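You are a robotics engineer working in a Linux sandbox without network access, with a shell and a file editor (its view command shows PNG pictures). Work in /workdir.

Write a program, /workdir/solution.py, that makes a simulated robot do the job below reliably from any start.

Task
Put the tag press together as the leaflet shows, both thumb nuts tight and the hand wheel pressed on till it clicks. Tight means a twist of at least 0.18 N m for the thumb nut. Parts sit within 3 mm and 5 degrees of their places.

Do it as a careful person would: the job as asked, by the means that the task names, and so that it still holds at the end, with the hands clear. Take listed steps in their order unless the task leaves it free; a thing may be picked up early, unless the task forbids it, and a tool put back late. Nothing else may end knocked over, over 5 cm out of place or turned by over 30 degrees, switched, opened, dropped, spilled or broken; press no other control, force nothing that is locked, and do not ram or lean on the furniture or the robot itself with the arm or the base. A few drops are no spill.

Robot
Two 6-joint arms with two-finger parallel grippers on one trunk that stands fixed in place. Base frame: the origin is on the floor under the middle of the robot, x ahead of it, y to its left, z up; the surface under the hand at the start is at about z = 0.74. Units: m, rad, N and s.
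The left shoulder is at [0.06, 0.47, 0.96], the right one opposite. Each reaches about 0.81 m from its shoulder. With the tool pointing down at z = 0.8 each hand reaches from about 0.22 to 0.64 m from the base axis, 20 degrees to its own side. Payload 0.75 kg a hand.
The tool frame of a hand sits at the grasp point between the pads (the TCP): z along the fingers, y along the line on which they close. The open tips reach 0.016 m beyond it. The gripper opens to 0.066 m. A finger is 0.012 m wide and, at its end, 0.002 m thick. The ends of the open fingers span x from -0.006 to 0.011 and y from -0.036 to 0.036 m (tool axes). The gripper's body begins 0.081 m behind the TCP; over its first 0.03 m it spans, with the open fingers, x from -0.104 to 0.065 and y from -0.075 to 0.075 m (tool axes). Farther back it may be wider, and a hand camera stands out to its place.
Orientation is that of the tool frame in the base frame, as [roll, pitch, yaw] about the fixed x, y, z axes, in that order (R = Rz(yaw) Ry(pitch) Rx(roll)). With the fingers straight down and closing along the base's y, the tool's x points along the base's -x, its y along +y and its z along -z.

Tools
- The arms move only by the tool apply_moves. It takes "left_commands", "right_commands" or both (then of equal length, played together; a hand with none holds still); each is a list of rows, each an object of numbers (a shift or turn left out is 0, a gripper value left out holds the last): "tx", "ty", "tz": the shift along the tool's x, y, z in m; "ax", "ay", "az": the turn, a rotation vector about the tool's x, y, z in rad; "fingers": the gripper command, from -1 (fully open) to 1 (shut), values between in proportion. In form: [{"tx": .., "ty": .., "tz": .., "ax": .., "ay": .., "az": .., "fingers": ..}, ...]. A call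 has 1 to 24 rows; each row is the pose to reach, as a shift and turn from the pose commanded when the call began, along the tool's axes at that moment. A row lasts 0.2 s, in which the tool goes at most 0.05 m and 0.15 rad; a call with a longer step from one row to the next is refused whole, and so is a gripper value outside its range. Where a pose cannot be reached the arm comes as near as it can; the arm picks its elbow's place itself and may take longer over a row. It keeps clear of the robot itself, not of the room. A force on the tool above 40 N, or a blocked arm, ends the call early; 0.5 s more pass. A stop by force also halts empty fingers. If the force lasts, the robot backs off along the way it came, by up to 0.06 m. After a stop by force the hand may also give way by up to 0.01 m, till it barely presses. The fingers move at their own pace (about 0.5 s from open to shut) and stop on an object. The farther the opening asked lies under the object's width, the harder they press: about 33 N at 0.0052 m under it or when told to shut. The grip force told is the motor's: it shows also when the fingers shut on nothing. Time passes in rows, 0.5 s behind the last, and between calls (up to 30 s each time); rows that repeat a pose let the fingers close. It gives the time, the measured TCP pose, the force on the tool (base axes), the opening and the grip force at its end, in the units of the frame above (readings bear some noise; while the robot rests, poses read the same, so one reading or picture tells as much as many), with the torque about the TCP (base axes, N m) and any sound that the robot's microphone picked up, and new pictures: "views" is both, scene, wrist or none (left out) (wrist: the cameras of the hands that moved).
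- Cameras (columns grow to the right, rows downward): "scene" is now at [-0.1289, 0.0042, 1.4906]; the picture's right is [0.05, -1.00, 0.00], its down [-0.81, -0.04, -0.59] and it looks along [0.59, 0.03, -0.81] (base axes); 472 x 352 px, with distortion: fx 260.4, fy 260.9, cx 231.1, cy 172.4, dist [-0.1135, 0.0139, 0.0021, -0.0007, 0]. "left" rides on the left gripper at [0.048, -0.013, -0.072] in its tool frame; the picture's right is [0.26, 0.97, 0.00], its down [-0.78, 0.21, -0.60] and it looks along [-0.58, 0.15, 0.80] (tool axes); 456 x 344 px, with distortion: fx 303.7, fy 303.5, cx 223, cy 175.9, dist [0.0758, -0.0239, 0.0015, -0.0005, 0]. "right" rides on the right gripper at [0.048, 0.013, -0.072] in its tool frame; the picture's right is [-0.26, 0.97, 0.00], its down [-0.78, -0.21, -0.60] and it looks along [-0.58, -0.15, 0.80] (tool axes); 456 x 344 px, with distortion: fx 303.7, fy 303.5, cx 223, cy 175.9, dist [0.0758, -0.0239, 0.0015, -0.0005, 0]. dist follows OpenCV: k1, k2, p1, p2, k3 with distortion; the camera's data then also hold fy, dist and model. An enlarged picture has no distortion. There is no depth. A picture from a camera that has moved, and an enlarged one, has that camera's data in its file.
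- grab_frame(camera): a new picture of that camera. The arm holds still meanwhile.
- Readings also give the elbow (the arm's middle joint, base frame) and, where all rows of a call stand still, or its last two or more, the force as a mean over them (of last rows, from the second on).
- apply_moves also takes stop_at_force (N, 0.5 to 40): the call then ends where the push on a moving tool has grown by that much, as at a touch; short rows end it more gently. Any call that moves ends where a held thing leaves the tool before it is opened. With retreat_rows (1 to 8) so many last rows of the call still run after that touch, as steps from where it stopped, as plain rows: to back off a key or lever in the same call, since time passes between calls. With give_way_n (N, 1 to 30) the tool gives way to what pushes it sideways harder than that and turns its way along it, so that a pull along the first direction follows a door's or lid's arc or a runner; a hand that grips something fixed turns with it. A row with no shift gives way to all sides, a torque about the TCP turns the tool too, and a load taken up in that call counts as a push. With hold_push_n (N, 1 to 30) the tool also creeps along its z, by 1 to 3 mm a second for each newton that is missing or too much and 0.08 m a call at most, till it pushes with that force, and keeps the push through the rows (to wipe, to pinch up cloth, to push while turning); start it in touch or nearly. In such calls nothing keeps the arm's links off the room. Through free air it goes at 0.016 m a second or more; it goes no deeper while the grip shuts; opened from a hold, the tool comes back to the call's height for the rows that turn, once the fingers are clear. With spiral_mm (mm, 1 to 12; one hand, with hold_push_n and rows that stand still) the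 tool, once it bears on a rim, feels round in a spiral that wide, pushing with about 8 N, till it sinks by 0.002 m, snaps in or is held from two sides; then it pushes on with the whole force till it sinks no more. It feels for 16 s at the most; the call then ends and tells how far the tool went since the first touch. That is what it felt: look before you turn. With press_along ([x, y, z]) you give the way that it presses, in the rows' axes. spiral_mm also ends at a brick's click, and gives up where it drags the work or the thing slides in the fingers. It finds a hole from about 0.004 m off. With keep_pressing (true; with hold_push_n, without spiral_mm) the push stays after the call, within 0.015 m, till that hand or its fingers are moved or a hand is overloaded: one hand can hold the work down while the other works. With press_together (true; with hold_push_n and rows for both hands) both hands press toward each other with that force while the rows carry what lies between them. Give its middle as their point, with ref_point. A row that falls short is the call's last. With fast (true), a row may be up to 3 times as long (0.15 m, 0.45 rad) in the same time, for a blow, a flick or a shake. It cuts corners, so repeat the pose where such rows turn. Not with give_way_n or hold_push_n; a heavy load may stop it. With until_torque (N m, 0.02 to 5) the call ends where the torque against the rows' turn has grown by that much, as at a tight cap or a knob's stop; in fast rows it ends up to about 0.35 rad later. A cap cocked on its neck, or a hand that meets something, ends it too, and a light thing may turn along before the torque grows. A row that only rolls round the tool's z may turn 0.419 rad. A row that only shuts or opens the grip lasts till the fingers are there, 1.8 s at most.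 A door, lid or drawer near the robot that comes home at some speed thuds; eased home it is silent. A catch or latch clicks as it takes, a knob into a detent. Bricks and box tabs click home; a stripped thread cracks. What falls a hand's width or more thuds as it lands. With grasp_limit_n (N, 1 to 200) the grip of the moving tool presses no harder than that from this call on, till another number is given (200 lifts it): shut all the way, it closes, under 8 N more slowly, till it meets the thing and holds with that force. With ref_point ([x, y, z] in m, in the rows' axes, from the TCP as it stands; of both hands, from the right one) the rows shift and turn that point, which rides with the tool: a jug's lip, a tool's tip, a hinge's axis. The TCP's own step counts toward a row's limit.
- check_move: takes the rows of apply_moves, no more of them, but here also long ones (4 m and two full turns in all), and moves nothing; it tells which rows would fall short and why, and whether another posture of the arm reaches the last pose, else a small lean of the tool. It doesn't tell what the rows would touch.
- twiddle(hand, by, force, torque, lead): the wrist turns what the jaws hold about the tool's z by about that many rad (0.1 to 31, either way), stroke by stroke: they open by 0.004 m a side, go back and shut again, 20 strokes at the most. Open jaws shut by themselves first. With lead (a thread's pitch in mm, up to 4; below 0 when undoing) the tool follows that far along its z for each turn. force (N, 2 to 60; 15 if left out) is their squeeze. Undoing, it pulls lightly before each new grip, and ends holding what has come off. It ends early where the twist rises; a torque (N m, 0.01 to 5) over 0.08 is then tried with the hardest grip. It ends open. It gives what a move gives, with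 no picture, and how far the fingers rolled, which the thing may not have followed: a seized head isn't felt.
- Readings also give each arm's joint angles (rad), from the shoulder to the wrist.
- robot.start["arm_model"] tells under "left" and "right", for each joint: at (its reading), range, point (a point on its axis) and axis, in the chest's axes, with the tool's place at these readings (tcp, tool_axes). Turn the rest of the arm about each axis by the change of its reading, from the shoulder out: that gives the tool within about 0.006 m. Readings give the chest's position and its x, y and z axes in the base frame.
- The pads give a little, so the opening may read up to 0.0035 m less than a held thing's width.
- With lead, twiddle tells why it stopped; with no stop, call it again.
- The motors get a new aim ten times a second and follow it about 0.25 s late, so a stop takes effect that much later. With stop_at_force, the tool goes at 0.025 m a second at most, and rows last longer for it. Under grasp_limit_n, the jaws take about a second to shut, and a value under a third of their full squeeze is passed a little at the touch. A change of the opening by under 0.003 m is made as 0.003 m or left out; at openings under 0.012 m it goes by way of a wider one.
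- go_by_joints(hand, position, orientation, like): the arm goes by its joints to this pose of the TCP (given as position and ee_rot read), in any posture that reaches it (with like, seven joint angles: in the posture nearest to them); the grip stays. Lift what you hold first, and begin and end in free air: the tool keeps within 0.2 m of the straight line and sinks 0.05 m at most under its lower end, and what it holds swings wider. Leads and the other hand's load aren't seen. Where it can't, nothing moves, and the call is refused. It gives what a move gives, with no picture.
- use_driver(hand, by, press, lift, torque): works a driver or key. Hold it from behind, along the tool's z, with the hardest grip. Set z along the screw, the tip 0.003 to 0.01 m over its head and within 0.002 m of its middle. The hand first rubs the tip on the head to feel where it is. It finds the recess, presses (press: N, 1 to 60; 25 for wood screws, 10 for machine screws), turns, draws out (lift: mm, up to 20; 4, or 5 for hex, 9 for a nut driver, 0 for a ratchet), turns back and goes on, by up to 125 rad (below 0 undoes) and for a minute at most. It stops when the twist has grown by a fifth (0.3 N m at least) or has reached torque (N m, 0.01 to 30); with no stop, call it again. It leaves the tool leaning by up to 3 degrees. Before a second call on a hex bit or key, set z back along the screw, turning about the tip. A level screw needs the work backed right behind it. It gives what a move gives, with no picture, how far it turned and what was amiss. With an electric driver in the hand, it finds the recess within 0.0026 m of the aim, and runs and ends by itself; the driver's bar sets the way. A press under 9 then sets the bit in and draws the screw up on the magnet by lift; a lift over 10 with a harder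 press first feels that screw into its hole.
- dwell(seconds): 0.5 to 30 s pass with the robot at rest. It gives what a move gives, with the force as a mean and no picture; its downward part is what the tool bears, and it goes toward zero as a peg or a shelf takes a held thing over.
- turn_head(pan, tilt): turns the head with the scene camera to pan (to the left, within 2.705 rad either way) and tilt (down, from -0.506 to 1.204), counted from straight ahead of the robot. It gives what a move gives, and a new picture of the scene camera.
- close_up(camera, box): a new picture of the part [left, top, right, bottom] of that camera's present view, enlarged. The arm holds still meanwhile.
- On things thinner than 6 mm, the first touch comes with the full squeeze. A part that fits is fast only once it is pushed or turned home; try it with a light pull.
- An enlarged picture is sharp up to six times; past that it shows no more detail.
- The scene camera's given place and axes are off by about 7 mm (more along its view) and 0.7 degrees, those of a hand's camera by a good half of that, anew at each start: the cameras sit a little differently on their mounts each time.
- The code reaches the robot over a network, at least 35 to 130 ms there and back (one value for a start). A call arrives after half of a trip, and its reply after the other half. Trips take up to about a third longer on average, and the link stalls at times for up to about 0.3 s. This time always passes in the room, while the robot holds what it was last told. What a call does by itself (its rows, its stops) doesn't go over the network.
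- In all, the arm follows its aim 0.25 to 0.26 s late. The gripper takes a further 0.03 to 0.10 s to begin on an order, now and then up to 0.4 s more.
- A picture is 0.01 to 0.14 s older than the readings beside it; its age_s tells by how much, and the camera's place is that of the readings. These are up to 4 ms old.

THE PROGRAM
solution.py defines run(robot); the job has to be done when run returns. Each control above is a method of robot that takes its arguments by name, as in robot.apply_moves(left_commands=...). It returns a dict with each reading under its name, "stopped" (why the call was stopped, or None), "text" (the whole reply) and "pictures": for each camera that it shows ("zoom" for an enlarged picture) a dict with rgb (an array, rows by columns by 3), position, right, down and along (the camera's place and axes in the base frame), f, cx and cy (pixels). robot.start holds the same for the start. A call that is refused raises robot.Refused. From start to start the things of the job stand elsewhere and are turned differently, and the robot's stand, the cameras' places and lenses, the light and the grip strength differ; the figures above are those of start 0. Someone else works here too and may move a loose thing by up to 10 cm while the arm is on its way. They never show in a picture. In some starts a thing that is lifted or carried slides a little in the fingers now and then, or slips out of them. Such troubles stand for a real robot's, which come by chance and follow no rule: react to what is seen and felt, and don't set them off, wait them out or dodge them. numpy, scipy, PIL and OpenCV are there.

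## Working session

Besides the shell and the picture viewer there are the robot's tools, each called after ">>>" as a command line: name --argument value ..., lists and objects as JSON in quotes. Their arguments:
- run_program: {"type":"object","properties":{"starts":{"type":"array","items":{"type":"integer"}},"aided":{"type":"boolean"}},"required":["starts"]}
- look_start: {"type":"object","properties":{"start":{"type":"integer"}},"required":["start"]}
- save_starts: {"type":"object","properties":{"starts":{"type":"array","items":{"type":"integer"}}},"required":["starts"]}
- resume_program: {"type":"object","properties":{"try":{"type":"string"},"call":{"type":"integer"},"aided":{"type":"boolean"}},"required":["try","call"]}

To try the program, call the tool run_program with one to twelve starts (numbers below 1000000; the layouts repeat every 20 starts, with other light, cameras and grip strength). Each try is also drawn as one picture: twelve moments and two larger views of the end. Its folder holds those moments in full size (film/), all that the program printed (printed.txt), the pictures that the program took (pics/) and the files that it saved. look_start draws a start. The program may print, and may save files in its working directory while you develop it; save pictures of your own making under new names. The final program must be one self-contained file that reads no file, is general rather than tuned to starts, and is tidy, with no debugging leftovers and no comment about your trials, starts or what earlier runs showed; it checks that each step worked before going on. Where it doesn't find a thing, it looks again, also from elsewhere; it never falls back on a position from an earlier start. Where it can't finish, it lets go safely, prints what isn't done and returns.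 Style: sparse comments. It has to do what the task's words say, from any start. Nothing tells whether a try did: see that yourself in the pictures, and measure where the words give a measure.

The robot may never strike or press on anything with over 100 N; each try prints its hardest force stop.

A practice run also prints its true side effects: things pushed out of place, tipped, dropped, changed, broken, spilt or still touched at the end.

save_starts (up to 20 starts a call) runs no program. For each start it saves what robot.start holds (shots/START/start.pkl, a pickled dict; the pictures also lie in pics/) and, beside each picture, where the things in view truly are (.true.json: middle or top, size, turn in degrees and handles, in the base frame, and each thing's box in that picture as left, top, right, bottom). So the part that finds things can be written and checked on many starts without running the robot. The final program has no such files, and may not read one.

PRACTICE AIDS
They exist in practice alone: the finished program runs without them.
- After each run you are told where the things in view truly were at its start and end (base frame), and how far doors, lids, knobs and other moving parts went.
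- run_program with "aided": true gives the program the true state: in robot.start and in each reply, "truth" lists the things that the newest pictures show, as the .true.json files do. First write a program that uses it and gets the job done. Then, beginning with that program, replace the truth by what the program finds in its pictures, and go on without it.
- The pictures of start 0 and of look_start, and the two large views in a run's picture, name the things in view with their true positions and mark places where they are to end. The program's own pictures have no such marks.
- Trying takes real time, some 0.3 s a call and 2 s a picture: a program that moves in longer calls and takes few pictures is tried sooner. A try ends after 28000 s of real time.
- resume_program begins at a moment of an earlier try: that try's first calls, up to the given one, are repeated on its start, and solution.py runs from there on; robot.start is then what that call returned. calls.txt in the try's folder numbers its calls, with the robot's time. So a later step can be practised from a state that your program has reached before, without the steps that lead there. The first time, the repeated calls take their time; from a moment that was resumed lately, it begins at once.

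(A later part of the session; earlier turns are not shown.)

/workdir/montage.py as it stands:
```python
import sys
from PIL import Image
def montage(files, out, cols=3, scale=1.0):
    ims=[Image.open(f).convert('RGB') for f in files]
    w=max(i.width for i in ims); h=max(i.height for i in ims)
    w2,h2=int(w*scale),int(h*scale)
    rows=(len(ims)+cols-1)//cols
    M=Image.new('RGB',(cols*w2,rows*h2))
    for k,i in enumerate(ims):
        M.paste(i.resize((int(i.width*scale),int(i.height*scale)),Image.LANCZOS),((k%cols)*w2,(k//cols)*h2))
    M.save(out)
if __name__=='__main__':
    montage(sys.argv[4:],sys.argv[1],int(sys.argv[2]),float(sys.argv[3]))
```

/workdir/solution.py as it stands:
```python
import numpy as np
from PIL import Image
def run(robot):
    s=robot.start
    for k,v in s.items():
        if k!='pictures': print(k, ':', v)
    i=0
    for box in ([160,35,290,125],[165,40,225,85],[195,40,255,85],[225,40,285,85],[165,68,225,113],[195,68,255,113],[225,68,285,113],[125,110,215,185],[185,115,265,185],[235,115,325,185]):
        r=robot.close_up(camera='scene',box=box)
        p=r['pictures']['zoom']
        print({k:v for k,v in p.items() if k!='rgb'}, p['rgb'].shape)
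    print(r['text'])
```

View /workdir/tmp/a.png

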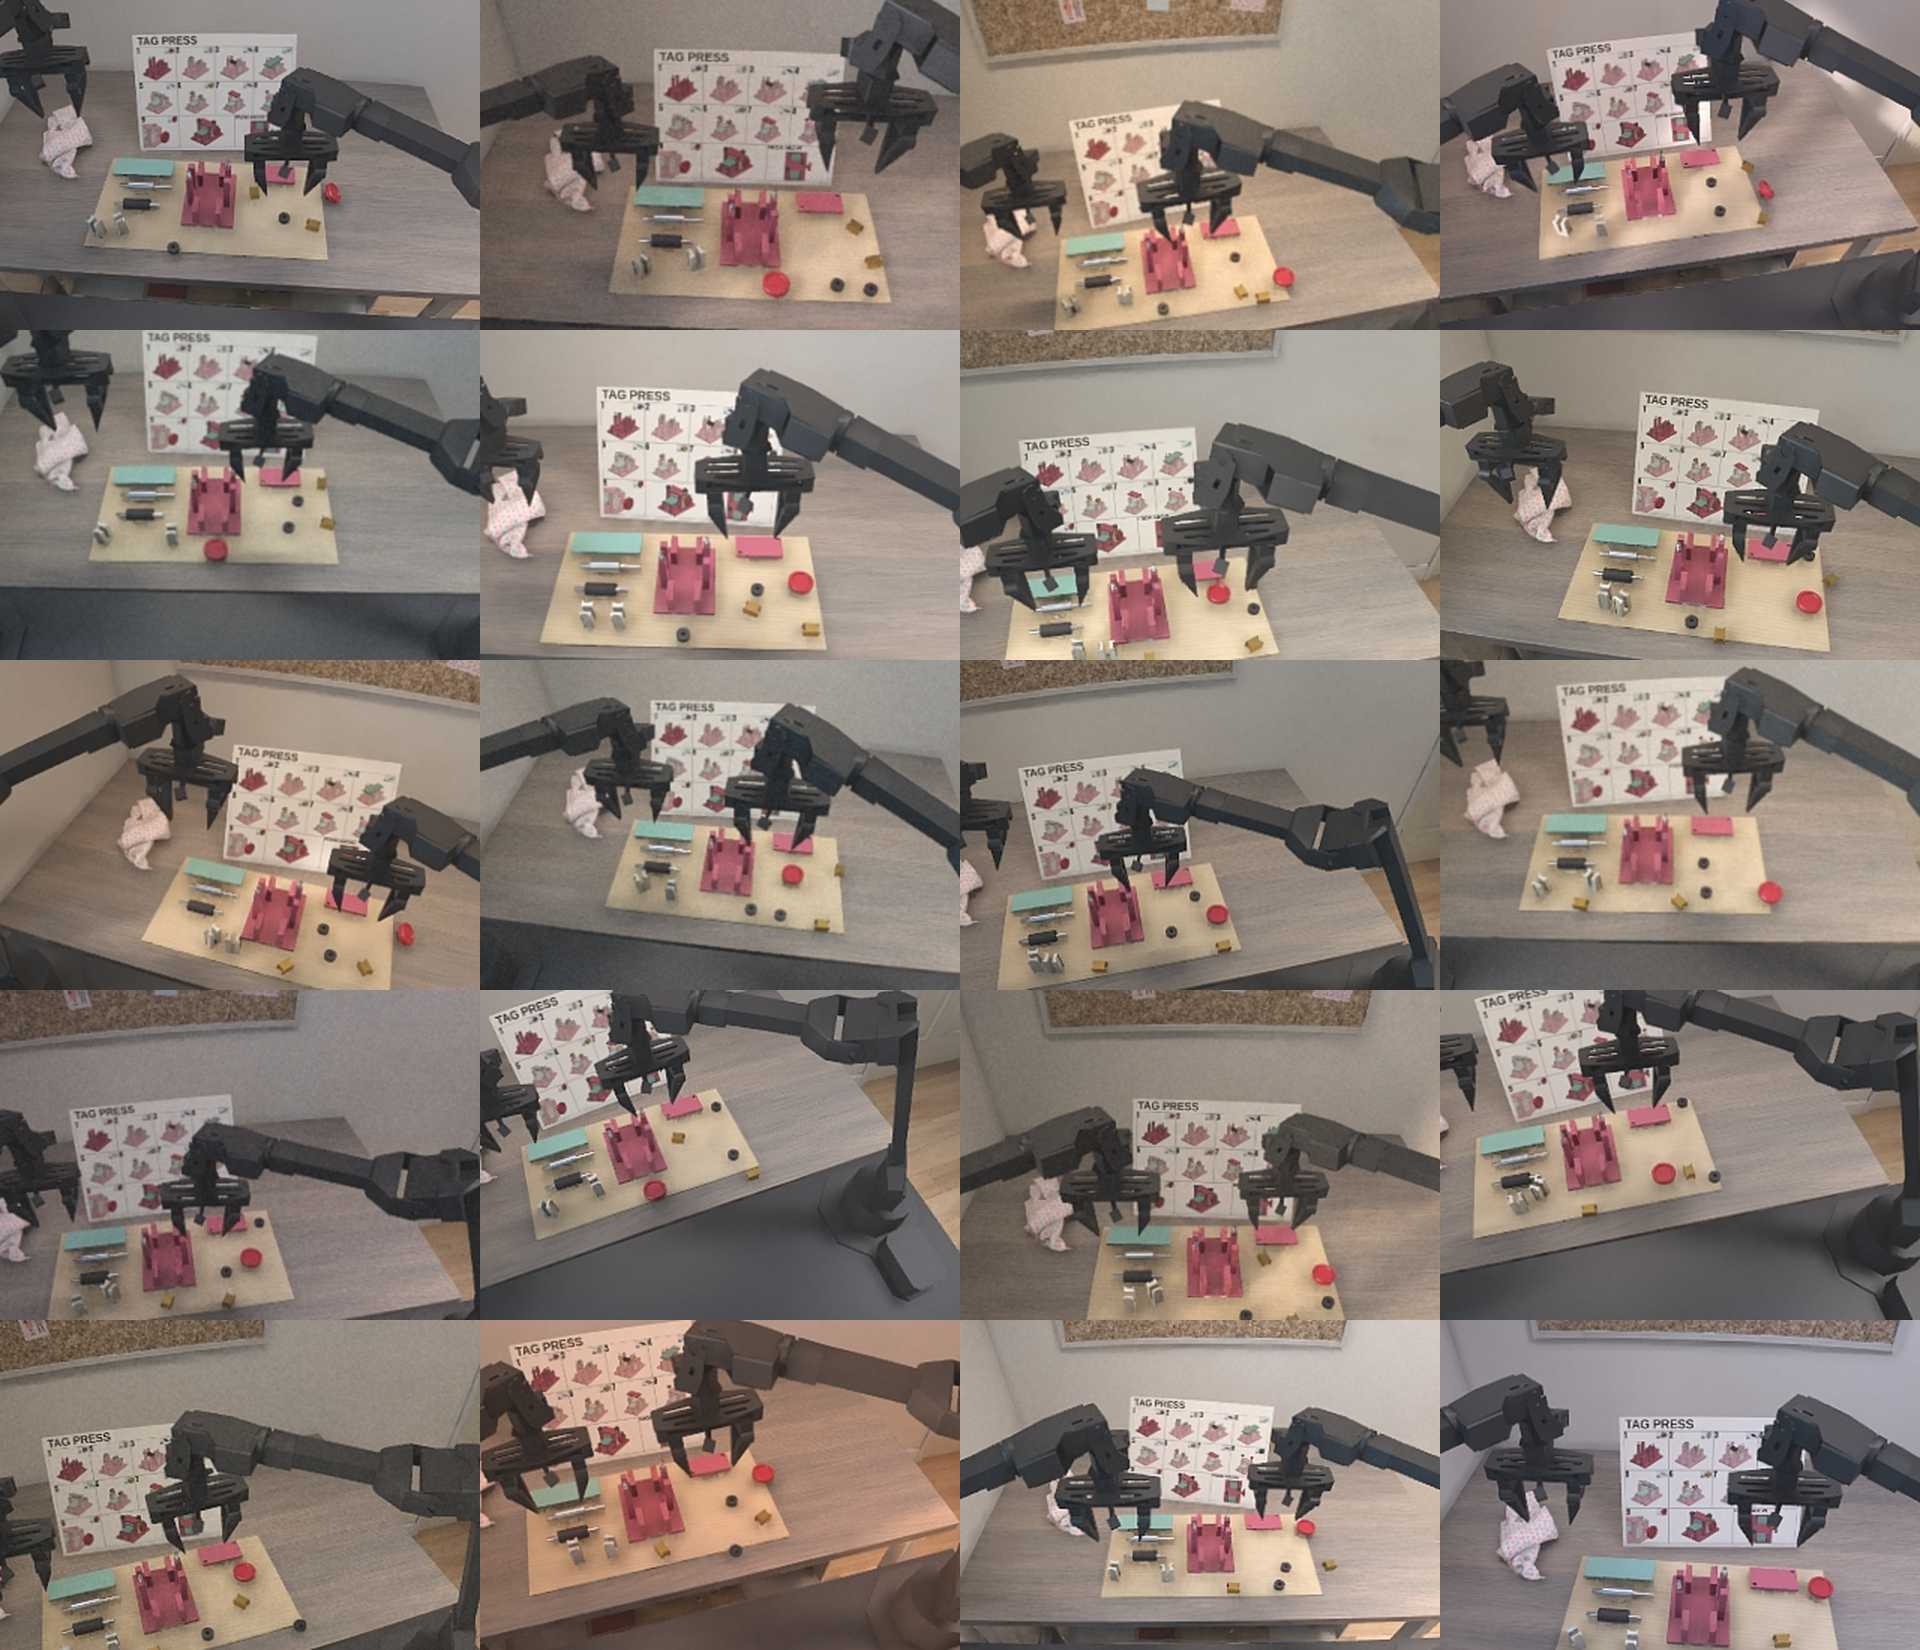

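```bash
cd /workdir; cat > show_truth.py <<'EOF'
import json,pickle,numpy as np
short={'forked bearing':'brg','brass pressure block':'blk','black roller':'blkR','steel roller':'stlR','press bed plate':'bed','press bridge':'bridge','thumb nut':'nut','hand wheel':'wheel','tag press board':'board'}
for s in range(20):
    things=json.load(open(f'shots/{s}/pics/000_scene.true.json'))['things']
    st=pickle.load(open(f'shots/{s}/start.pkl','rb'))
    F=[t for t in things if t['name']=='tag press frame'][0]
    a=np.radians(F['yaw']+90); c=np.array(F['centre'])
    R=np.array([[np.cos(a),np.sin(a)],[-np.sin(a),np.cos(a)]])
    out=[]
    for t in things:
        if t is F: continue
        if 'centre' not in t: out.append(str(t)); continue
        p=R@(np.array(t['centre'])-c)[:2]*1000
        if t['name'] in('tag press board',): continue
        y=t.get('yaw')
        out.append(f"{short.get(t['name'],t['name'])}({p[0]:.0f},{p[1]:.0f},{(t['centre'][2]-F['foot_top_z'][0])*1000:.0f};{None if y is None else round(y-F['yaw']-90)},t{t.get('tilt')})")
    print(s,F['centre'],F['yaw']+90,' '.join(sorted(out)))
EOF
python3 show_truth.py
```

```text
0 [0.5, 0.09, 0.807] 0.0 bed(90,182,14;0,t0) blk(-67,-249,9;166,t0) blk(23,-109,9;99,t0) blkR(-35,175,14;0,t90) brg(-106,197,26;124,t0) brg(-119,250,26;156,t0) bridge(88,-160,14;-90,t0) nut(-153,68,8;-158,t0) nut(-51,-181,8;-21,t0) stlR(25,164,14;1,t90) wheel(33,-300,11;148,t44)
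1 [0.45, -0.06, 0.807] 0.0 bed(90,182,14;0,t0) blk(-66,-257,9;-168,t0) blk(24,-232,9;138,t0) blkR(-35,175,14;0,t90) brg(-106,216,26;52,t0) brg(-84,110,26;28,t0) bridge(88,-160,14;-90,t0) nut(-125,-172,8;172,t0) nut(-133,-238,8;127,t0) stlR(25,165,14;1,t90) tag press leaflet(252,12,127;-90,t0) tea towel(193,437,16;None,tNone) wheel(-133,-48,14;-110,t0)
2 [0.45, -0.06, 0.807] 0.0 bed(90,182,14;0,t0) blk(-120,-164,9;-72,t0) blk(-145,-211,9;177,t0) blkR(-35,175,14;0,t90) brg(-103,236,26;-148,t0) brg(-94,111,26;178,t0) bridge(88,-160,14;-90,t0) nut(-134,27,8;29,t0) nut(-15,-177,8;-8,t0) stlR(25,165,14;1,t90) tag press leaflet(280,-4,127;-84,t0) tea towel(193,437,16;None,tNone) wheel(-103,-277,14;80,t0)
3 [0.5, -0.06, 0.807] 0.0 bed(90,182,14;0,t0) blk(-139,-269,9;-117,t0) blk(39,-285,8;151,t19) blkR(-35,175,14;0,t90) brg(-105,125,26;-90,t0) brg(-90,217,26;152,t0) bridge(88,-160,14;-90,t0) nut(-2,-171,8;-153,t0) nut(-99,-170,8;6,t0) stlR(25,165,14;1,t90) wheel(-55,-302,11;117,t44)
4 [0.45, 0.04, 0.807] 0.0 bed(90,182,14;0,t0) blk(-51,-265,9;161,t0) blk(72,-264,9;-96,t0) blkR(-35,175,14;0,t90) brg(-101,248,26;71,t0) brg(-101,91,26;94,t0) bridge(88,-160,14;-90,t0) nut(-65,-172,8;-127,t0) nut(14,-200,8;-47,t0) stlR(25,164,14;1,t90) tag press leaflet(277,-27,127;-93,t0) wheel(-135,-7,14;44,t0)
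5 [0.4, 0.04, 0.807] 0.0 bed(90,182,14;0,t0) blk(-117,-251,9;-2,t0) blk(-72,-137,9;156,t0) blkR(-35,175,14;0,t90) brg(-105,125,26;-90,t0) brg(-105,185,26;-90,t0) bridge(88,-160,14;-90,t0) nut(-134,-1,8;18,t0) nut(-25,-150,8;21,t0) stlR(25,165,14;1,t90) tag press leaflet(271,2,127;-93,t0) tea towel(193,437,16;None,tNone) wheel(-12,-241,14;91,t0)
6 [0.5, -0.01, 0.807] 0.0 bed(90,182,14;0,t0) blk(-132,-230,9;-160,t0) blk(-137,-13,9;87,t0) blkR(-35,175,14;0,t90) brg(-105,125,26;-90,t0) brg(-118,67,26;178,t0) bridge(88,-160,14;-90,t0) nut(-41,-254,8;28,t0) nut(33,-271,8;18,t0) stlR(25,164,14;1,t90) wheel(6,-184,14;-16,t0)
7 [0.5, 0.04, 0.807] 0.0 bed(90,182,14;0,t0) blk(-154,-59,9;-89,t0) blk(27,-295,6;48,t21) blkR(-35,175,14;-1,t90) brg(-105,185,26;-90,t0) brg(-117,146,26;-117,t0) bridge(88,-160,14;-90,t0) nut(-130,0,8;66,t0) nut(90,-250,8;-89,t0) stlR(25,164,14;1,t90) wheel(-54,-239,14;58,t0)
8 [0.45, 0.09, 0.807] 0.0 bed(90,182,14;0,t0) blk(-129,-52,9;50,t0) blk(-83,-220,9;-55,t0) blkR(-35,175,14;0,t90) brg(-113,118,26;59,t0) brg(-117,69,26;-175,t0) bridge(88,-160,14;-90,t0) nut(-7,-117,8;69,t0) nut(-74,-142,8;143,t0) stlR(25,164,14;1,t90) tag press leaflet(278,-16,127;-83,t0) wheel(33,-301,11;142,t44)
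9 [0.45, 0.04, 0.807] 0.0 bed(90,182,14;0,t0) blk(-145,-227,9;0,t0) blk(17,-278,9;84,t0) blkR(-35,175,14;0,t90) brg(-105,125,26;-90,t0) brg(-91,198,26;-143,t0) bridge(88,-160,14;-90,t0) nut(-124,-64,8;-77,t0) nut(-131,-132,8;10,t0) stlR(25,164,14;1,t90) tag press leaflet(273,28,127;-86,t0) wheel(-19,-158,14;158,t0)
10 [0.45, 0.04, 0.807] 0.0 bed(90,182,14;0,t0) blk(-137,46,9;167,t0) blk(-144,-238,9;1,t0) blkR(-35,175,14;0,t90) brg(-105,185,26;-90,t0) brg(-118,145,26;167,t0) bridge(88,-160,14;-90,t0) nut(-79,-128,8;144,t0) nut(17,-207,8;163,t0) stlR(25,164,14;1,t90) tag press leaflet(266,-22,127;-91,t0) wheel(-59,-246,14;-57,t0)
11 [0.45, 0.04, 0.807] 0.0 bed(90,182,14;0,t0) blk(-135,-76,9;-46,t0) blk(-143,140,9;-9,t0) blkR(-35,175,14;-1,t90) brg(-111,228,26;-119,t0) brg(-93,116,26;149,t0) bridge(88,-160,14;-90,t0) nut(-109,-136,8;-146,t0) nut(-27,-134,8;25,t0) stlR(25,164,14;1,t90) tea towel(193,437,16;None,tNone) wheel(-113,-278,14;120,t0)
12 [0.45, 0.04, 0.807] 0.0 bed(90,182,14;0,t0) blk(-121,7,9;63,t0) blk(-141,-129,9;58,t0) blkR(-35,175,14;-1,t90) brg(-113,201,26;109,t0) brg(-89,131,26;-37,t0) bridge(88,-160,14;-90,t0) nut(-63,-136,8;-28,t0) nut(81,-248,8;39,t0) stlR(25,164,14;1,t90) tag press leaflet(265,0,127;-89,t0) tea towel(193,437,16;None,tNone) wheel(-38,-201,14;-172,t0)
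13 [0.45, -0.06, 0.807] 0.0 bed(90,182,14;0,t0) blk(-176,-250,4;0,t90) blk(-7,-117,9;152,t0) blkR(-35,175,14;-1,t90) brg(-101,232,26;159,t0) brg(-84,112,26;101,t0) bridge(88,-160,14;-90,t0) nut(-108,-228,8;103,t0) nut(57,-249,8;-83,t0) stlR(25,164,14;1,t90) tag press leaflet(287,15,127;-84,t0) tea towel(193,437,16;None,tNone) wheel(-142,-13,14;92,t0)
14 [0.45, -0.06, 0.807] 0.0 bed(90,182,14;0,t0) blk(-154,-164,9;107,t0) blk(16,-122,9;114,t0) blkR(-35,175,14;0,t90) brg(-105,185,26;-90,t0) brg(-88,132,26;-58,t0) bridge(88,-160,14;-90,t0) nut(-107,-248,8;-167,t0) nut(-138,-62,8;-89,t0) stlR(25,165,14;1,t90) tag press leaflet(263,-10,127;-94,t0) wheel(-39,-251,14;6,t0)
15 [0.45, 0.04, 0.807] 0.0 bed(90,182,14;0,t0) blk(-149,20,9;175,t0) blk(-99,-216,9;93,t0) blkR(-35,175,14;0,t90) brg(-108,167,26;7,t0) brg(-83,119,26;59,t0) bridge(88,-160,14;-90,t0) nut(-125,-269,8;-117,t0) nut(117,-254,8;80,t0) stlR(25,164,14;1,t90) tag press leaflet(277,-24,127;-85,t0) wheel(-98,-157,14;-158,t0)
16 [0.45, -0.06, 0.807] 0.0 bed(90,182,14;0,t0) blk(-140,51,9;13,t0) blk(-68,-164,9;-52,t0) blkR(-35,175,14;-1,t90) brg(-105,125,26;-90,t0) brg(-110,220,26;-103,t0) bridge(88,-160,14;-90,t0) nut(-127,-68,8;-84,t0) nut(-163,-266,5;30,t41) stlR(25,164,14;1,t90) wheel(5,-196,14;158,t0)
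17 [0.5, -0.06, 0.807] 0.0 bed(90,182,14;0,t0) blk(-125,-3,9;110,t0) blk(-98,-236,9;26,t0) blkR(-35,175,14;0,t90) brg(-93,171,26;96,t0) brg(-98,99,26;81,t0) bridge(88,-160,14;-90,t0) nut(-164,-151,5;92,t41) nut(-35,-183,8;-8,t0) stlR(25,164,14;1,t90) wheel(19,-277,14;-49,t0)
18 [0.5, -0.06, 0.807] 0.0 bed(90,182,14;0,t0) blk(-137,-53,9;-4,t0) blk(-65,-320,3;-168,t0) blkR(-35,175,14;-1,t90) brg(-101,112,26;8,t0) brg(-94,247,26;-98,t0) bridge(88,-160,14;-90,t0) nut(-131,-170,8;52,t0) nut(-75,-197,8;-106,t0) stlR(25,164,14;1,t90) wheel(59,-279,14;27,t0)
19 [0.4, -0.01, 0.807] 0.0 bed(90,182,14;0,t0) blk(-132,-257,9;26,t0) blk(-65,-166,9;-173,t0) blkR(-35,175,14;0,t90) brg(-103,237,26;-50,t0) brg(-105,125,26;-90,t0) bridge(88,-160,14;-90,t0) nut(-119,-132,8;-104,t0) nut(-136,28,8;-127,t0) stlR(25,164,14;1,t90) tag press leaflet(285,-13,127;-86,t0) tea towel(193,437,16;None,tNone) wheel(66,-259,14;180,t0)
```

```bash
cd /workdir; cat > dev0.py <<'EOF'
import numpy as np, time, pickle
from scipy.spatial.transform import Rotation as Rot
np.set_printoptions(precision=4,suppress=True,linewidth=200)
DOWN=np.diag([-1.,1,-1])
def Rz(a): return Rot.from_euler('z',a).as_matrix()
def Ry(a): return Rot.from_euler('y',a).as_matrix()
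def Rx(a): return Rot.from_euler('x',a).as_matrix()
class B:
    def __init__(s,robot):
        s.r=robot; s.last=robot.start; s.log=[]
    def pose(s,h):
        return np.array(s.last[h+'_position']),Rot.from_euler('xyz',s.last[h+'_ee_rot']).as_matrix()
    def move(s,h,p,R=None,f=None,step=0.04,hold=0,**kw):
        p0,R0=s.pose(h)
        if R is None: R=R0
        d=R0.T@(np.array(p)-p0); w=Rot.from_matrix(R0.T@R).as_rotvec()
        n=max(1,int(np.ceil(max(np.linalg.norm(d)/step,np.linalg.norm(w)/0.14))))
        n=min(n,24-hold)
        rows=[]
        for k in list(range(1,n+1))+[n]*hold:
            row=dict(zip(['tx','ty','tz','ax','ay','az'],map(float,np.r_[d,w]*k/n)))
            if f is not None: row['fingers']=f
            rows.append(row)
        s.last=s.r.apply_moves(**{h+'_commands':rows},**kw)
        p1,R1=s.pose(h)
        print(h,'t',s.last['t'],'err',(p1-p)*1000,np.degrees(Rot.from_matrix(R1@R.T).as_rotvec()),'F',s.last[h+'_ft_force'],s.last[h+'_moment'],'w',s.last[h+'_width'],s.last['stopped'])
        return s.last
    def pic(s,cam,box=None):
        r=s.r.grab_frame(camera=cam) if box is None else s.r.close_up(camera=cam,box=box)
        s.log.append(dict(cam=cam,box=box,r=r,last={k:v for k,v in s.last.items() if k!='pictures'}))
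        return r
    def save(s):
        pickle.dump(s.log,open('log.pkl','wb'))
EOF
cat dev0.py > solution.py; cat >> solution.py <<'EOF'
def run(robot):
    b=B(robot)
    F=np.array([0.45,-0.06,0.746])
    b.move('left',[0.35,0.35,1.0],DOWN)
    for p,R in [([0,0,0.22],DOWN),([-0.06,0,0.18],DOWN),([0.04,0,0.2],Ry(0.5)@DOWN),([0,-0.06,0.17],Rz(np.pi/2)@DOWN),([0,-0.1,0.12],Rz(np.pi/2)@Ry(-0.5)@DOWN),([-0.05,-0.06,0.17],Rz(np.pi/4)@DOWN),([-0.13,0,0.10],Ry(-0.3)@DOWN)]:
        b.move('right',F+[p[0],p[1],0.22],R)
        b.move('right',F+p,R)
        b.move('right',F+p,R)
        r=b.pic('right')
        b.pic('right',[114,0,342,172])
        b.pic('scene',[150,60,330,195])
    print(r.keys()); print(r['text']); print(b.last['text'])
    b.save()
EOF
```

```text
(no output)
```

>>> run_program --starts '[1]'

```text
start 1: the program ran to its end; ended at 29 s after 43 calls; force stops 0; side effects: none; picture: runs/003_start1/film.png
truly, at the start (base frame, m): forked bearing middle [0.366, 0.05, 0.772], turned 28.0 degrees; brass pressure block middle [0.474, -0.292, 0.755], turned 138.0 degrees; forked bearing middle [0.344, 0.156, 0.772], turned 52.0 degrees; brass pressure block middle [0.384, -0.317, 0.755], turned -168.0 degrees; black roller middle [0.415, 0.115, 0.76], turned 0.0 degrees; steel roller middle [0.475, 0.105, 0.76], turned 1.0 degrees; press bed plate middle [0.54, 0.122, 0.76], turned 0.0 degrees; press bridge middle [0.538, -0.22, 0.76], turned -90.0 degrees; thumb nut middle [0.317, -0.298, 0.754], turned 127.0 degrees; thumb nut middle [0.325, -0.232, 0.754], turned 172.0 degrees; hand wheel middle [0.317, -0.108, 0.76], turned -110.0 degrees; tag press frame middle [0.45, -0.06, 0.807], turned -90.0 degrees; tag press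 board middle [0.44, -0.06, 0.748], turned -90.0 degrees; tea towel middle [0.643, 0.377, 0.762], its own corners [[0.779, 0.391, 0.741], [0.659, 0.439, 0.741], [0.516, 0.293, 0.741], [0.623, 0.431, 0.77]], 20% lying open; tag press leaflet middle [0.702, -0.048, 0.873], turned -90.0 degrees
truly, at the end (base frame, m): forked bearing middle [0.366, 0.05, 0.772], turned 28.0 degrees; brass pressure block middle [0.474, -0.292, 0.755], turned 138.0 degrees; forked bearing middle [0.344, 0.156, 0.772], turned 52.0 degrees; brass pressure block middle [0.384, -0.317, 0.755], turned -168.0 degrees; black roller middle [0.415, 0.115, 0.76], turned 0.0 degrees; steel roller middle [0.475, 0.105, 0.76], turned 1.0 degrees; press bed plate middle [0.54, 0.122, 0.76], turned 0.0 degrees; press bridge middle [0.538, -0.22, 0.76], turned -90.0 degrees; thumb nut middle [0.317, -0.298, 0.754], turned 127.0 degrees; thumb nut middle [0.325, -0.232, 0.754], turned 172.0 degrees; hand wheel middle [0.317, -0.108, 0.76], turned -110.0 degrees; tag press frame middle [0.45, -0.06, 0.807], turned -90.0 degrees; tag press board middle [0.44, -0.06, 0.748], turned -90.0 degrees; tag press leaflet middle [0.702, -0.048, 0.873], turned -90.0 degrees; tea towel middle [0.643, 0.377, 0.762], its own corners [[0.779, 0.391, 0.741], [0.659, 0.439, 0.741], [0.516, 0.293, 0.741], [0.623, 0.431, 0.77]], 20% lying open
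 0.1615] F [-4.0, -4.8, 0.1] [-0.08, 0.01, 0.01] w 0.0661 None
right t 10.7 err [-62.5   1.6  -6.4] [  0.1338 -17.0738   0.2866] F [-6.3, -4.2, -1.1] [0.08, -0.13, 0.02] w 0.0661 None
right t 11.5 err [-62.5   1.6  -6.3] [  0.1338 -17.0738   0.2866] F [-5.7, -6.0, -0.1] [0.07, -0.11, 0.03] w 0.0661 None
right t 14.8 err [  0.7   2.1 -10.1] [-0.6829  1.0111 -0.5334] F [11.7, 10.6, 1.3] [-0.13, 0.05, -0.08] w 0.0661 None
right t 15.6 err [-0.8  0.3  1.6] [0.1139 0.2062 0.3896] F [10.2, 10.7, -0.4] [0.03, 0.07, -0.11] w 0.0661 None
right t 16.4 err [ 0.1  0.3 -0.4] [ 0.2299 -0.2051  0.389 ] F [11.0, 10.7, 0.2] [-0.03, 0.13, 0.01] w 0.0661 None
right t 18.0 err [ 0.9 -2.   1. ] [-0.1729 -0.3816 -0.5061] F [9.3, 5.1, -0.1] [-0.08, 0.09, -0.03] w 0.0661 None
right t 19.3 err [ 1.6  0.8 11.3] [ 0.9775 -1.0273 -0.1851] F [-0.3, 0.5, 3.0] [-0.09, 0.07, -0.03] w 0.0661 None
right t 20.1 err [-1.2 -0.6 -0.2] [0.2299 0.4312 0.0533] F [-3.4, -1.8, 2.2] [0.04, -0.03, -0.08] w 0.0661 None
right t 22.4 err [-0.3 -2.  -3.8] [-0.5911 -0.027   0.5856] F [-7.7, -8.0, -1.9] [0.06, 0.05, 0.1] w 0.0661 None
right t 23.4 err [1.3 2.6 4.7] [ 0.2672 -0.1379  0.0687] F [-0.2, 0.7, 2.7] [-0.06, 0.02, 0.14] w 0.0661 None
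right t 24.2 err [-0.1  1.1 -1.7] [ 0.1455 -0.0166 -0.1034] F [2.2, 2.0, 3.0] [-0.03, 0.11, 0.07] w 0.0661 None
right t 26.3 err [ -1.1  -2.6 -14.1] [-1.8477  0.966  -0.0609] F [0.4, -0.5, -4.9] [0.08, 0.02, 0.1] w 0.0661 None
right t 27.5 err [ 4.4  7.5 16.5] [ 1.6109 -0.9252 -0.0928] F [0.7, 1.7, 3.3] [-0.1, 0.08, 0.03] w 0.0661 None
right t 28.3 err [1.1 0.4 1.2] [ 0.0869 -0.2865 -0.0641] F [0.7, 0.3, 3.2] [0.03, -0.07, 0.06] w 0.0661 None
dict_keys(['stopped', 'text', 'taken', 'pictures'])
taken
t: 28.3
left_position: [0.3487, 0.3481, 0.9996]
left_ee_rot: [-3.135, -0.007, 3.14]
left_ft_force: [2.1, -1.5, -0.5]
left_moment: [0.01, 0.01, 0.08]
left_width: 0.0661
left_grip_force: 0.1
left_joint angles: [0.394, -0.126, 0.0, 1.918, 0.009, 1.354, 0.389]
left_elbow: [0.0801, 0.4621, 1.265]
right_position: [0.3211, -0.0596, 0.8472]
right_ee_rot: [3.14, 0.305, 3.14]
right_ft_force: [0.7, 0.3, 3.2]
right_moment: [0.03, -0.07, 0.06]
right_width: 0.0661
right_grip_force: 0.0
right_joint angles: [1.115, 0.515, 0.0, 1.597, -0.344, 0.922, 1.309]
right_elbow: [0.148, -0.2911, 1.1921]
right joints allow a turn about the tool's z of: [1.745, -4.363]
chest position: [-0.0, 0.0001, 0.9599]
chest axes: [[1.0, 0.0, 0.0], [0.0, 1.0, 0.0], [0.0, 0.0, 1.0]]
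head pan, tilt: [0.037, 0.895]
```

```bash
cd /workdir; cat runs/002*/printed.txt; ls runs/002*/ runs/002*/pics | head -70; cat runs/002*/calls.txt | head
```

```text
cat: 'runs/002*/printed.txt': No such file or directory
ls: cannot access 'runs/002*/': No such file or directory
ls: cannot access 'runs/002*/pics': No such file or directory
cat: 'runs/002*/calls.txt': No such file or directory
```

```bash
cd /workdir; D=runs/003_start1; head -12 $D/printed.txt; ls $D $D/pics | head -70 | tr '\n' ' '; head -5 $D/calls.txt | cut -c1-300; python3 montage.py tmp/a.png 4 1.0 $(ls $D/pics/*_right.png $D/pics/*zoom.png | sort | tail -n +2)
```

```text
left t 1.6 err [ 0.8 -3.  -0.4] [-0.3205  0.2864  0.0241] F [5.9, -2.6, 1.1] [-0.03, -0.09, 0.11] w 0.0661 None
right t 3.5 err [-2.9  2.5 -0.3] [-0.3774  0.4014 -0.0899] F [-0.1, 0.3, 1.2] [-0.1, -0.01, -0.17] w 0.0661 None
right t 4.3 err [  0.3   1.  -12.7] [-0.721   0.5735 -0.0876] F [12.1, 13.4, 1.5] [-0.04, -0.02, -0.1] w 0.0661 None
right t 5.1 err [-0.2 -1.4 -4.1] [-0.38    0.8011  0.3231] F [1.6, 2.4, -3.8] [0.04, -0.13, -0.14] w 0.0661 None
right t 6.4 err [ 2.7 -0.9  6.5] [ 0.3784 -0.8018  0.0939] F [10.9, 11.6, 2.6] [0.0, 0.12, 0.11] w 0.0661 None
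right t 7.5 err [ 2.3 -0.9  9.7] [ 0.8341 -1.0901 -0.1979] F [3.8, 4.0, 2.0] [-0.14, 0.0, 0.11] w 0.0661 None
right t 8.3 err [-0.3 -2.   1.1] [-0.0909  0.1721 -0.2057] F [-6.5, -8.1, -0.8] [0.04, -0.11, 0.08] w 0.0661 None
right t 9.8 err [-62.2   0.8 -27. ] [ -0.1804 -17.1316   0.1615] F [-4.0, -4.8, 0.1] [-0.08, 0.01, 0.01] w 0.0661 None
right t 10.7 err [-62.5   1.6  -6.4] [  0.1338 -17.0738   0.2866] F [-6.3, -4.2, -1.1] [0.08, -0.13, 0.02] w 0.0661 None
right t 11.5 err [-62.5   1.6  -6.3] [  0.1338 -17.0738   0.2866] F [-5.7, -6.0, -0.1] [0.07, -0.11, 0.03] w 0.0661 None
right t 14.8 err [  0.7   2.1 -10.1] [-0.6829  1.0111 -0.5334] F [11.7, 10.6, 1.3] [-0.13, 0.05, -0.08] w 0.0661 None
right t 15.6 err [-0.8  0.3  1.6] [0.1139 0.2062 0.3896] F [10.2, 10.7, -0.4] [0.03, 0.07, -0.11] w 0.0661 None
runs/003_start1: calls.txt film film.png log.pkl pics printed.txt solution.py  runs/003_start1/pics: 000_left.json 000_left.png 000_right.json 000_right.png 000_scene.json 000_scene.png 006_right.json 006_right.png 007_zoom.json 007_zoom.png 008_zoom.json 008_zoom.png 012_right.json 012_right.png 013_zoom.json 013_zoom.png 014_zoom.json 014_zoom.png 019_right.json 019_right.png 020_zoom.json 020_zoom.png 021_zoom.json 021_zoom.png 026_right.json 026_right.png 027_zoom.json 027_zoom.png 028_zoom.json 028_zoom.png 032_right.json 032_right.png 033_zoom.json 033_zoom.png 034_zoom.json 034_zoom.png 039_right.json 039_right.png 040_zoom.json 040_zoom.png 041_zoom.json 041_zoom.png 046_right.json 046_right.png 047_zoom.json 047_zoom.png 048_zoom.json 048_zoom.png 1 1.6 s apply_moves
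2 3.5 s apply_moves
3 4.3 s apply_moves
4 5.1 s apply_moves
5 5.2 s grab_frame
```

View /workdir/tmp/a.png

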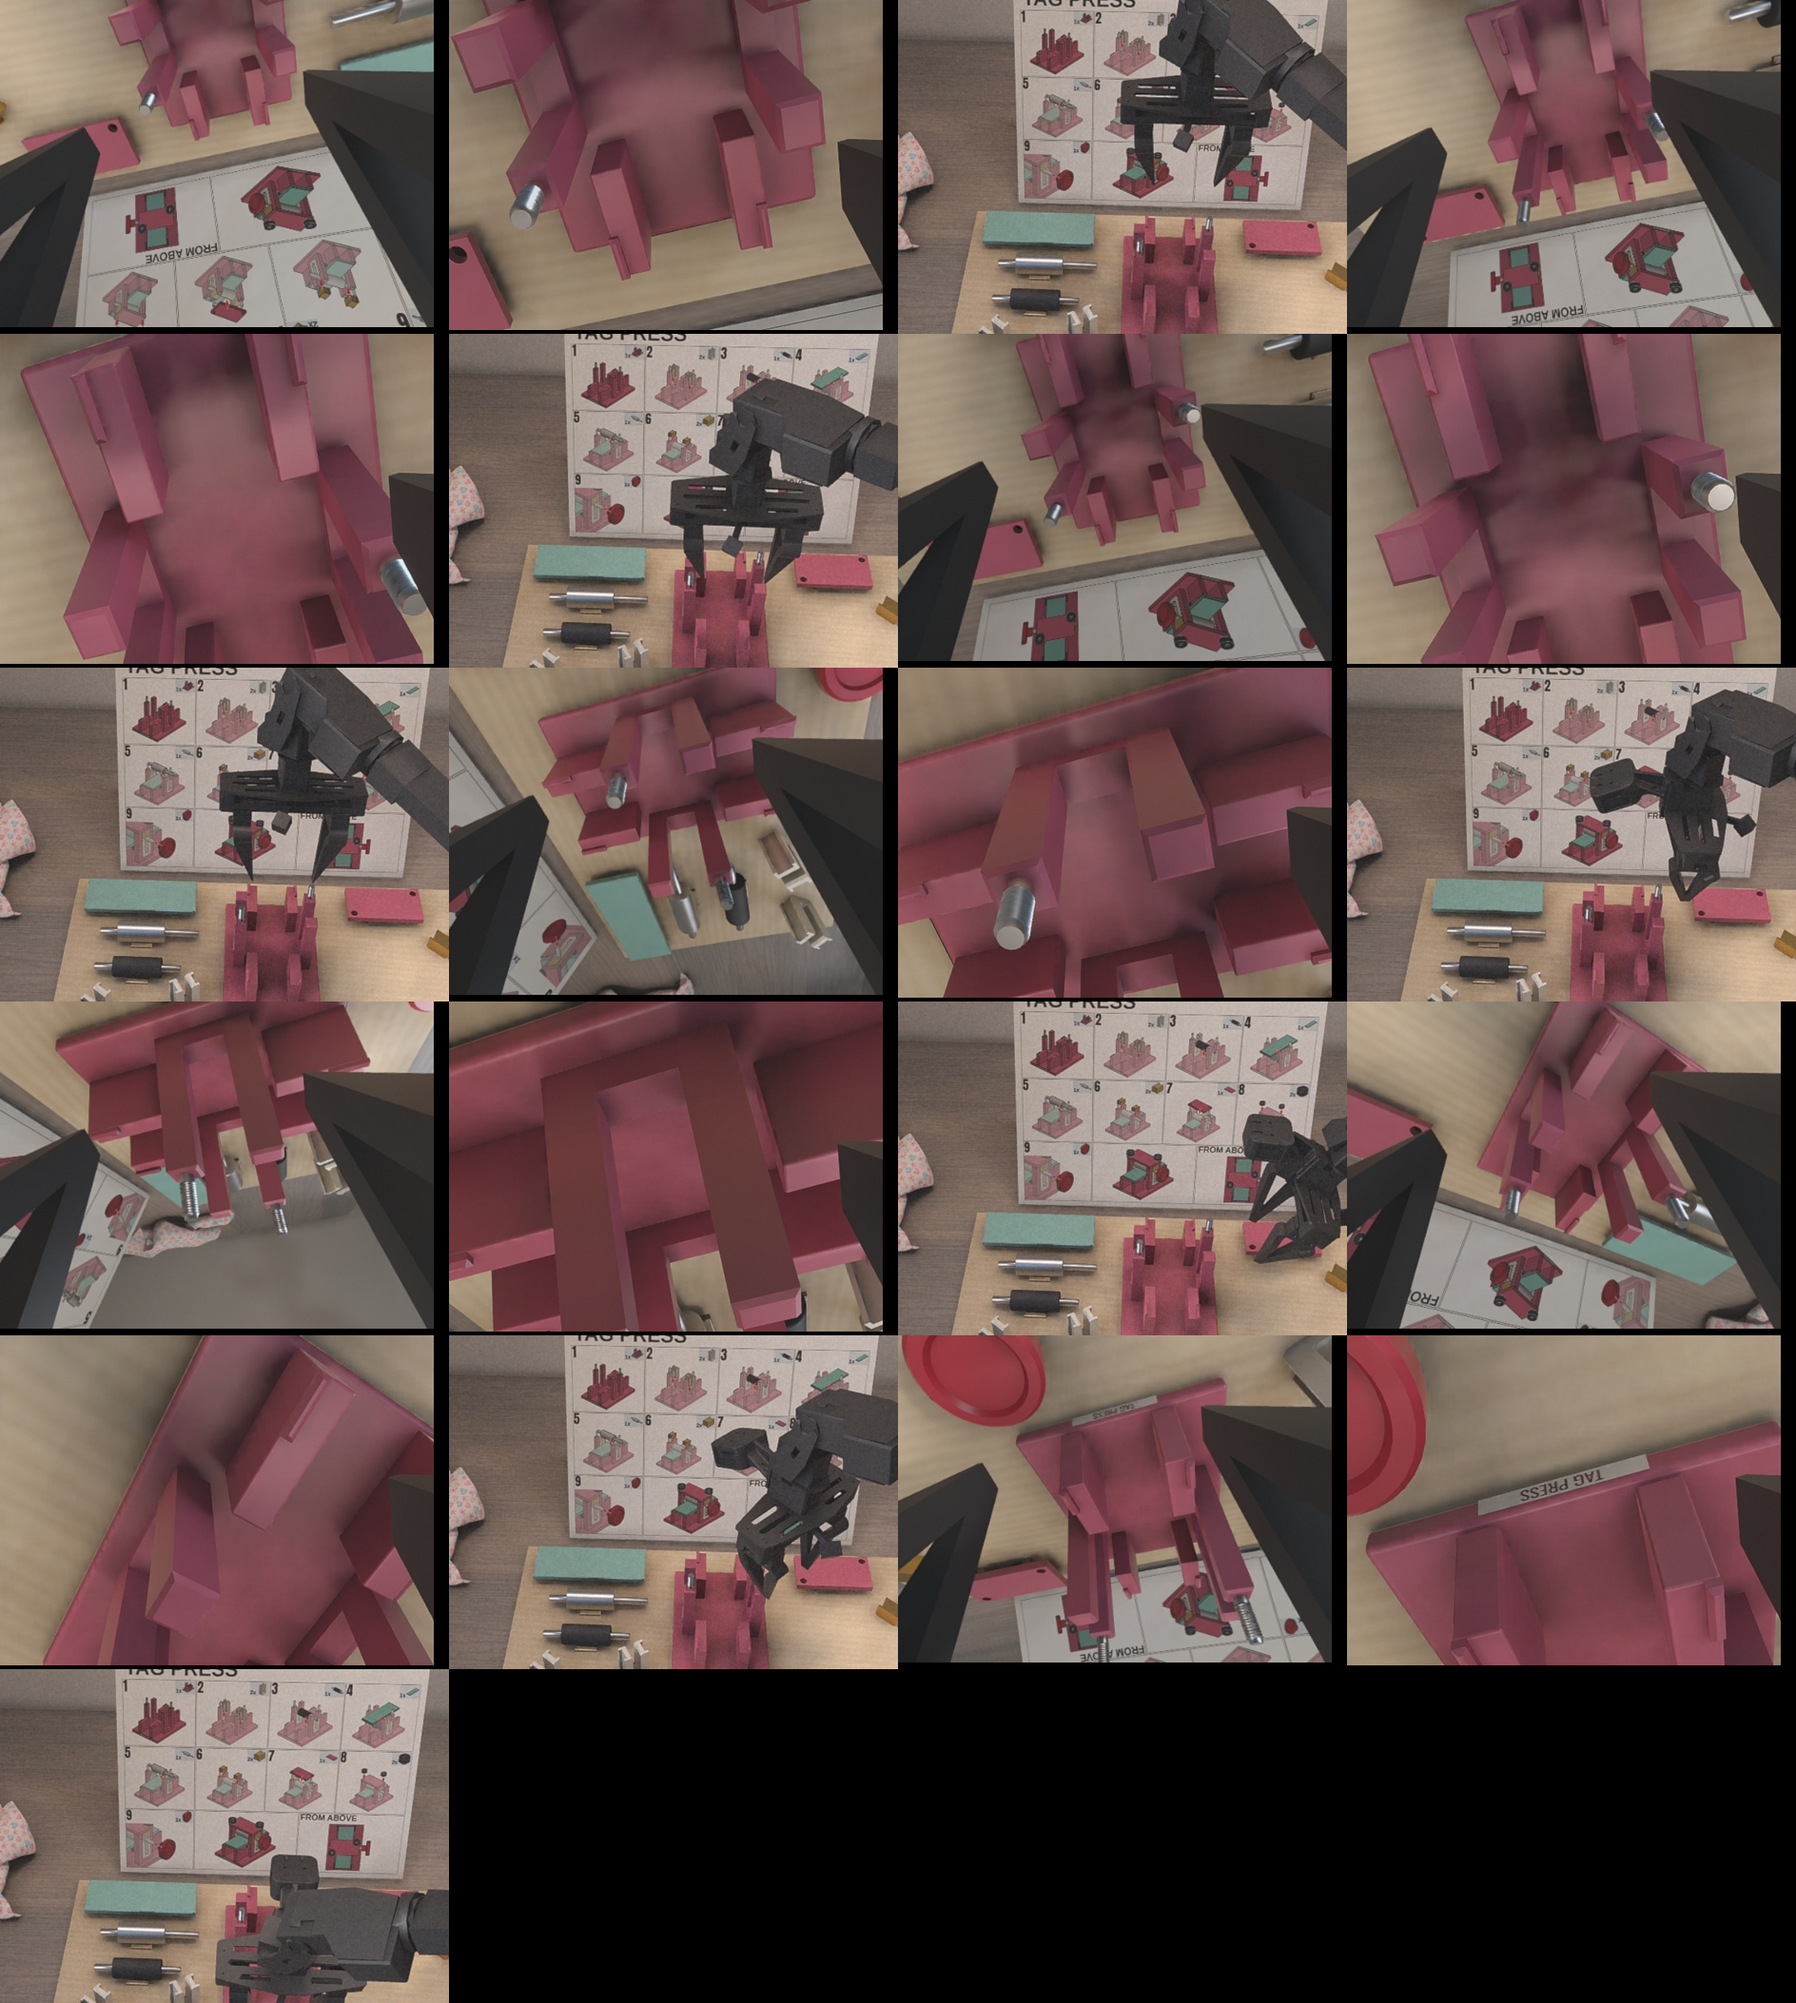

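```bash
cd /workdir; python3 - <<'EOF'
import pickle,numpy as np,cv2
L=pickle.load(open('runs/003_start1/log.pkl','rb'))
def grid(im,s=2,step=50):
    im=cv2.resize(im,None,fx=s,fy=s,interpolation=cv2.INTER_CUBIC)
    for x in range(0,im.shape[1]//s,step):
        cv2.line(im,(x*s,0),(x*s,8),(255,255,0)); cv2.putText(im,str(x),(x*s+2,20),0,0.4,(255,255,0))
    for y in range(0,im.shape[0]//s,step):
        cv2.line(im,(0,y*s),(8,y*s),(255,255,0)); cv2.putText(im,str(y),(10,y*s+4),0,0.4,(255,255,0))
    return im
ims=[L[i]['r']['pictures']['right']['rgb'] for i in (3,9,12,18)]
M=np.vstack([np.hstack([grid(ims[0]),grid(ims[1])]),np.hstack([grid(ims[2]),grid(ims[3])])])
cv2.imwrite('tmp/a.png',M[:,:,::-1])
print({k:v for k,v in L[3]['r']['pictures']['right'].items() if k!='rgb'})
print({k:v for k,v in L[4]['r']['pictures']['zoom'].items() if k!='rgb'})
EOF
```

```text
{'position': array([ 0.3407, -0.0483,  0.9985]), 'right': array([ 0.2595,  0.9658, -0.0043]), 'down': array([ 0.7786, -0.2066,  0.5926]), 'along': array([ 0.5714, -0.1571, -0.8056]), 'f': 303.7, 'cx': 223.0, 'cy': 175.9, 'fy': 303.5, 'dist': array([ 0.0758, -0.0239,  0.0015, -0.0005,  0.    ]), 'model': 'radial', 'age_s': 0.02}
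{'position': array([ 0.3407, -0.0483,  0.9984]), 'right': array([ 0.2595,  0.9658, -0.0044]), 'down': array([ 0.7787, -0.2065,  0.5925]), 'along': array([ 0.5713, -0.1572, -0.8056]), 'f': 613.4, 'cx': 218.0, 'cy': 350.7, 'age_s': 0.03}
```

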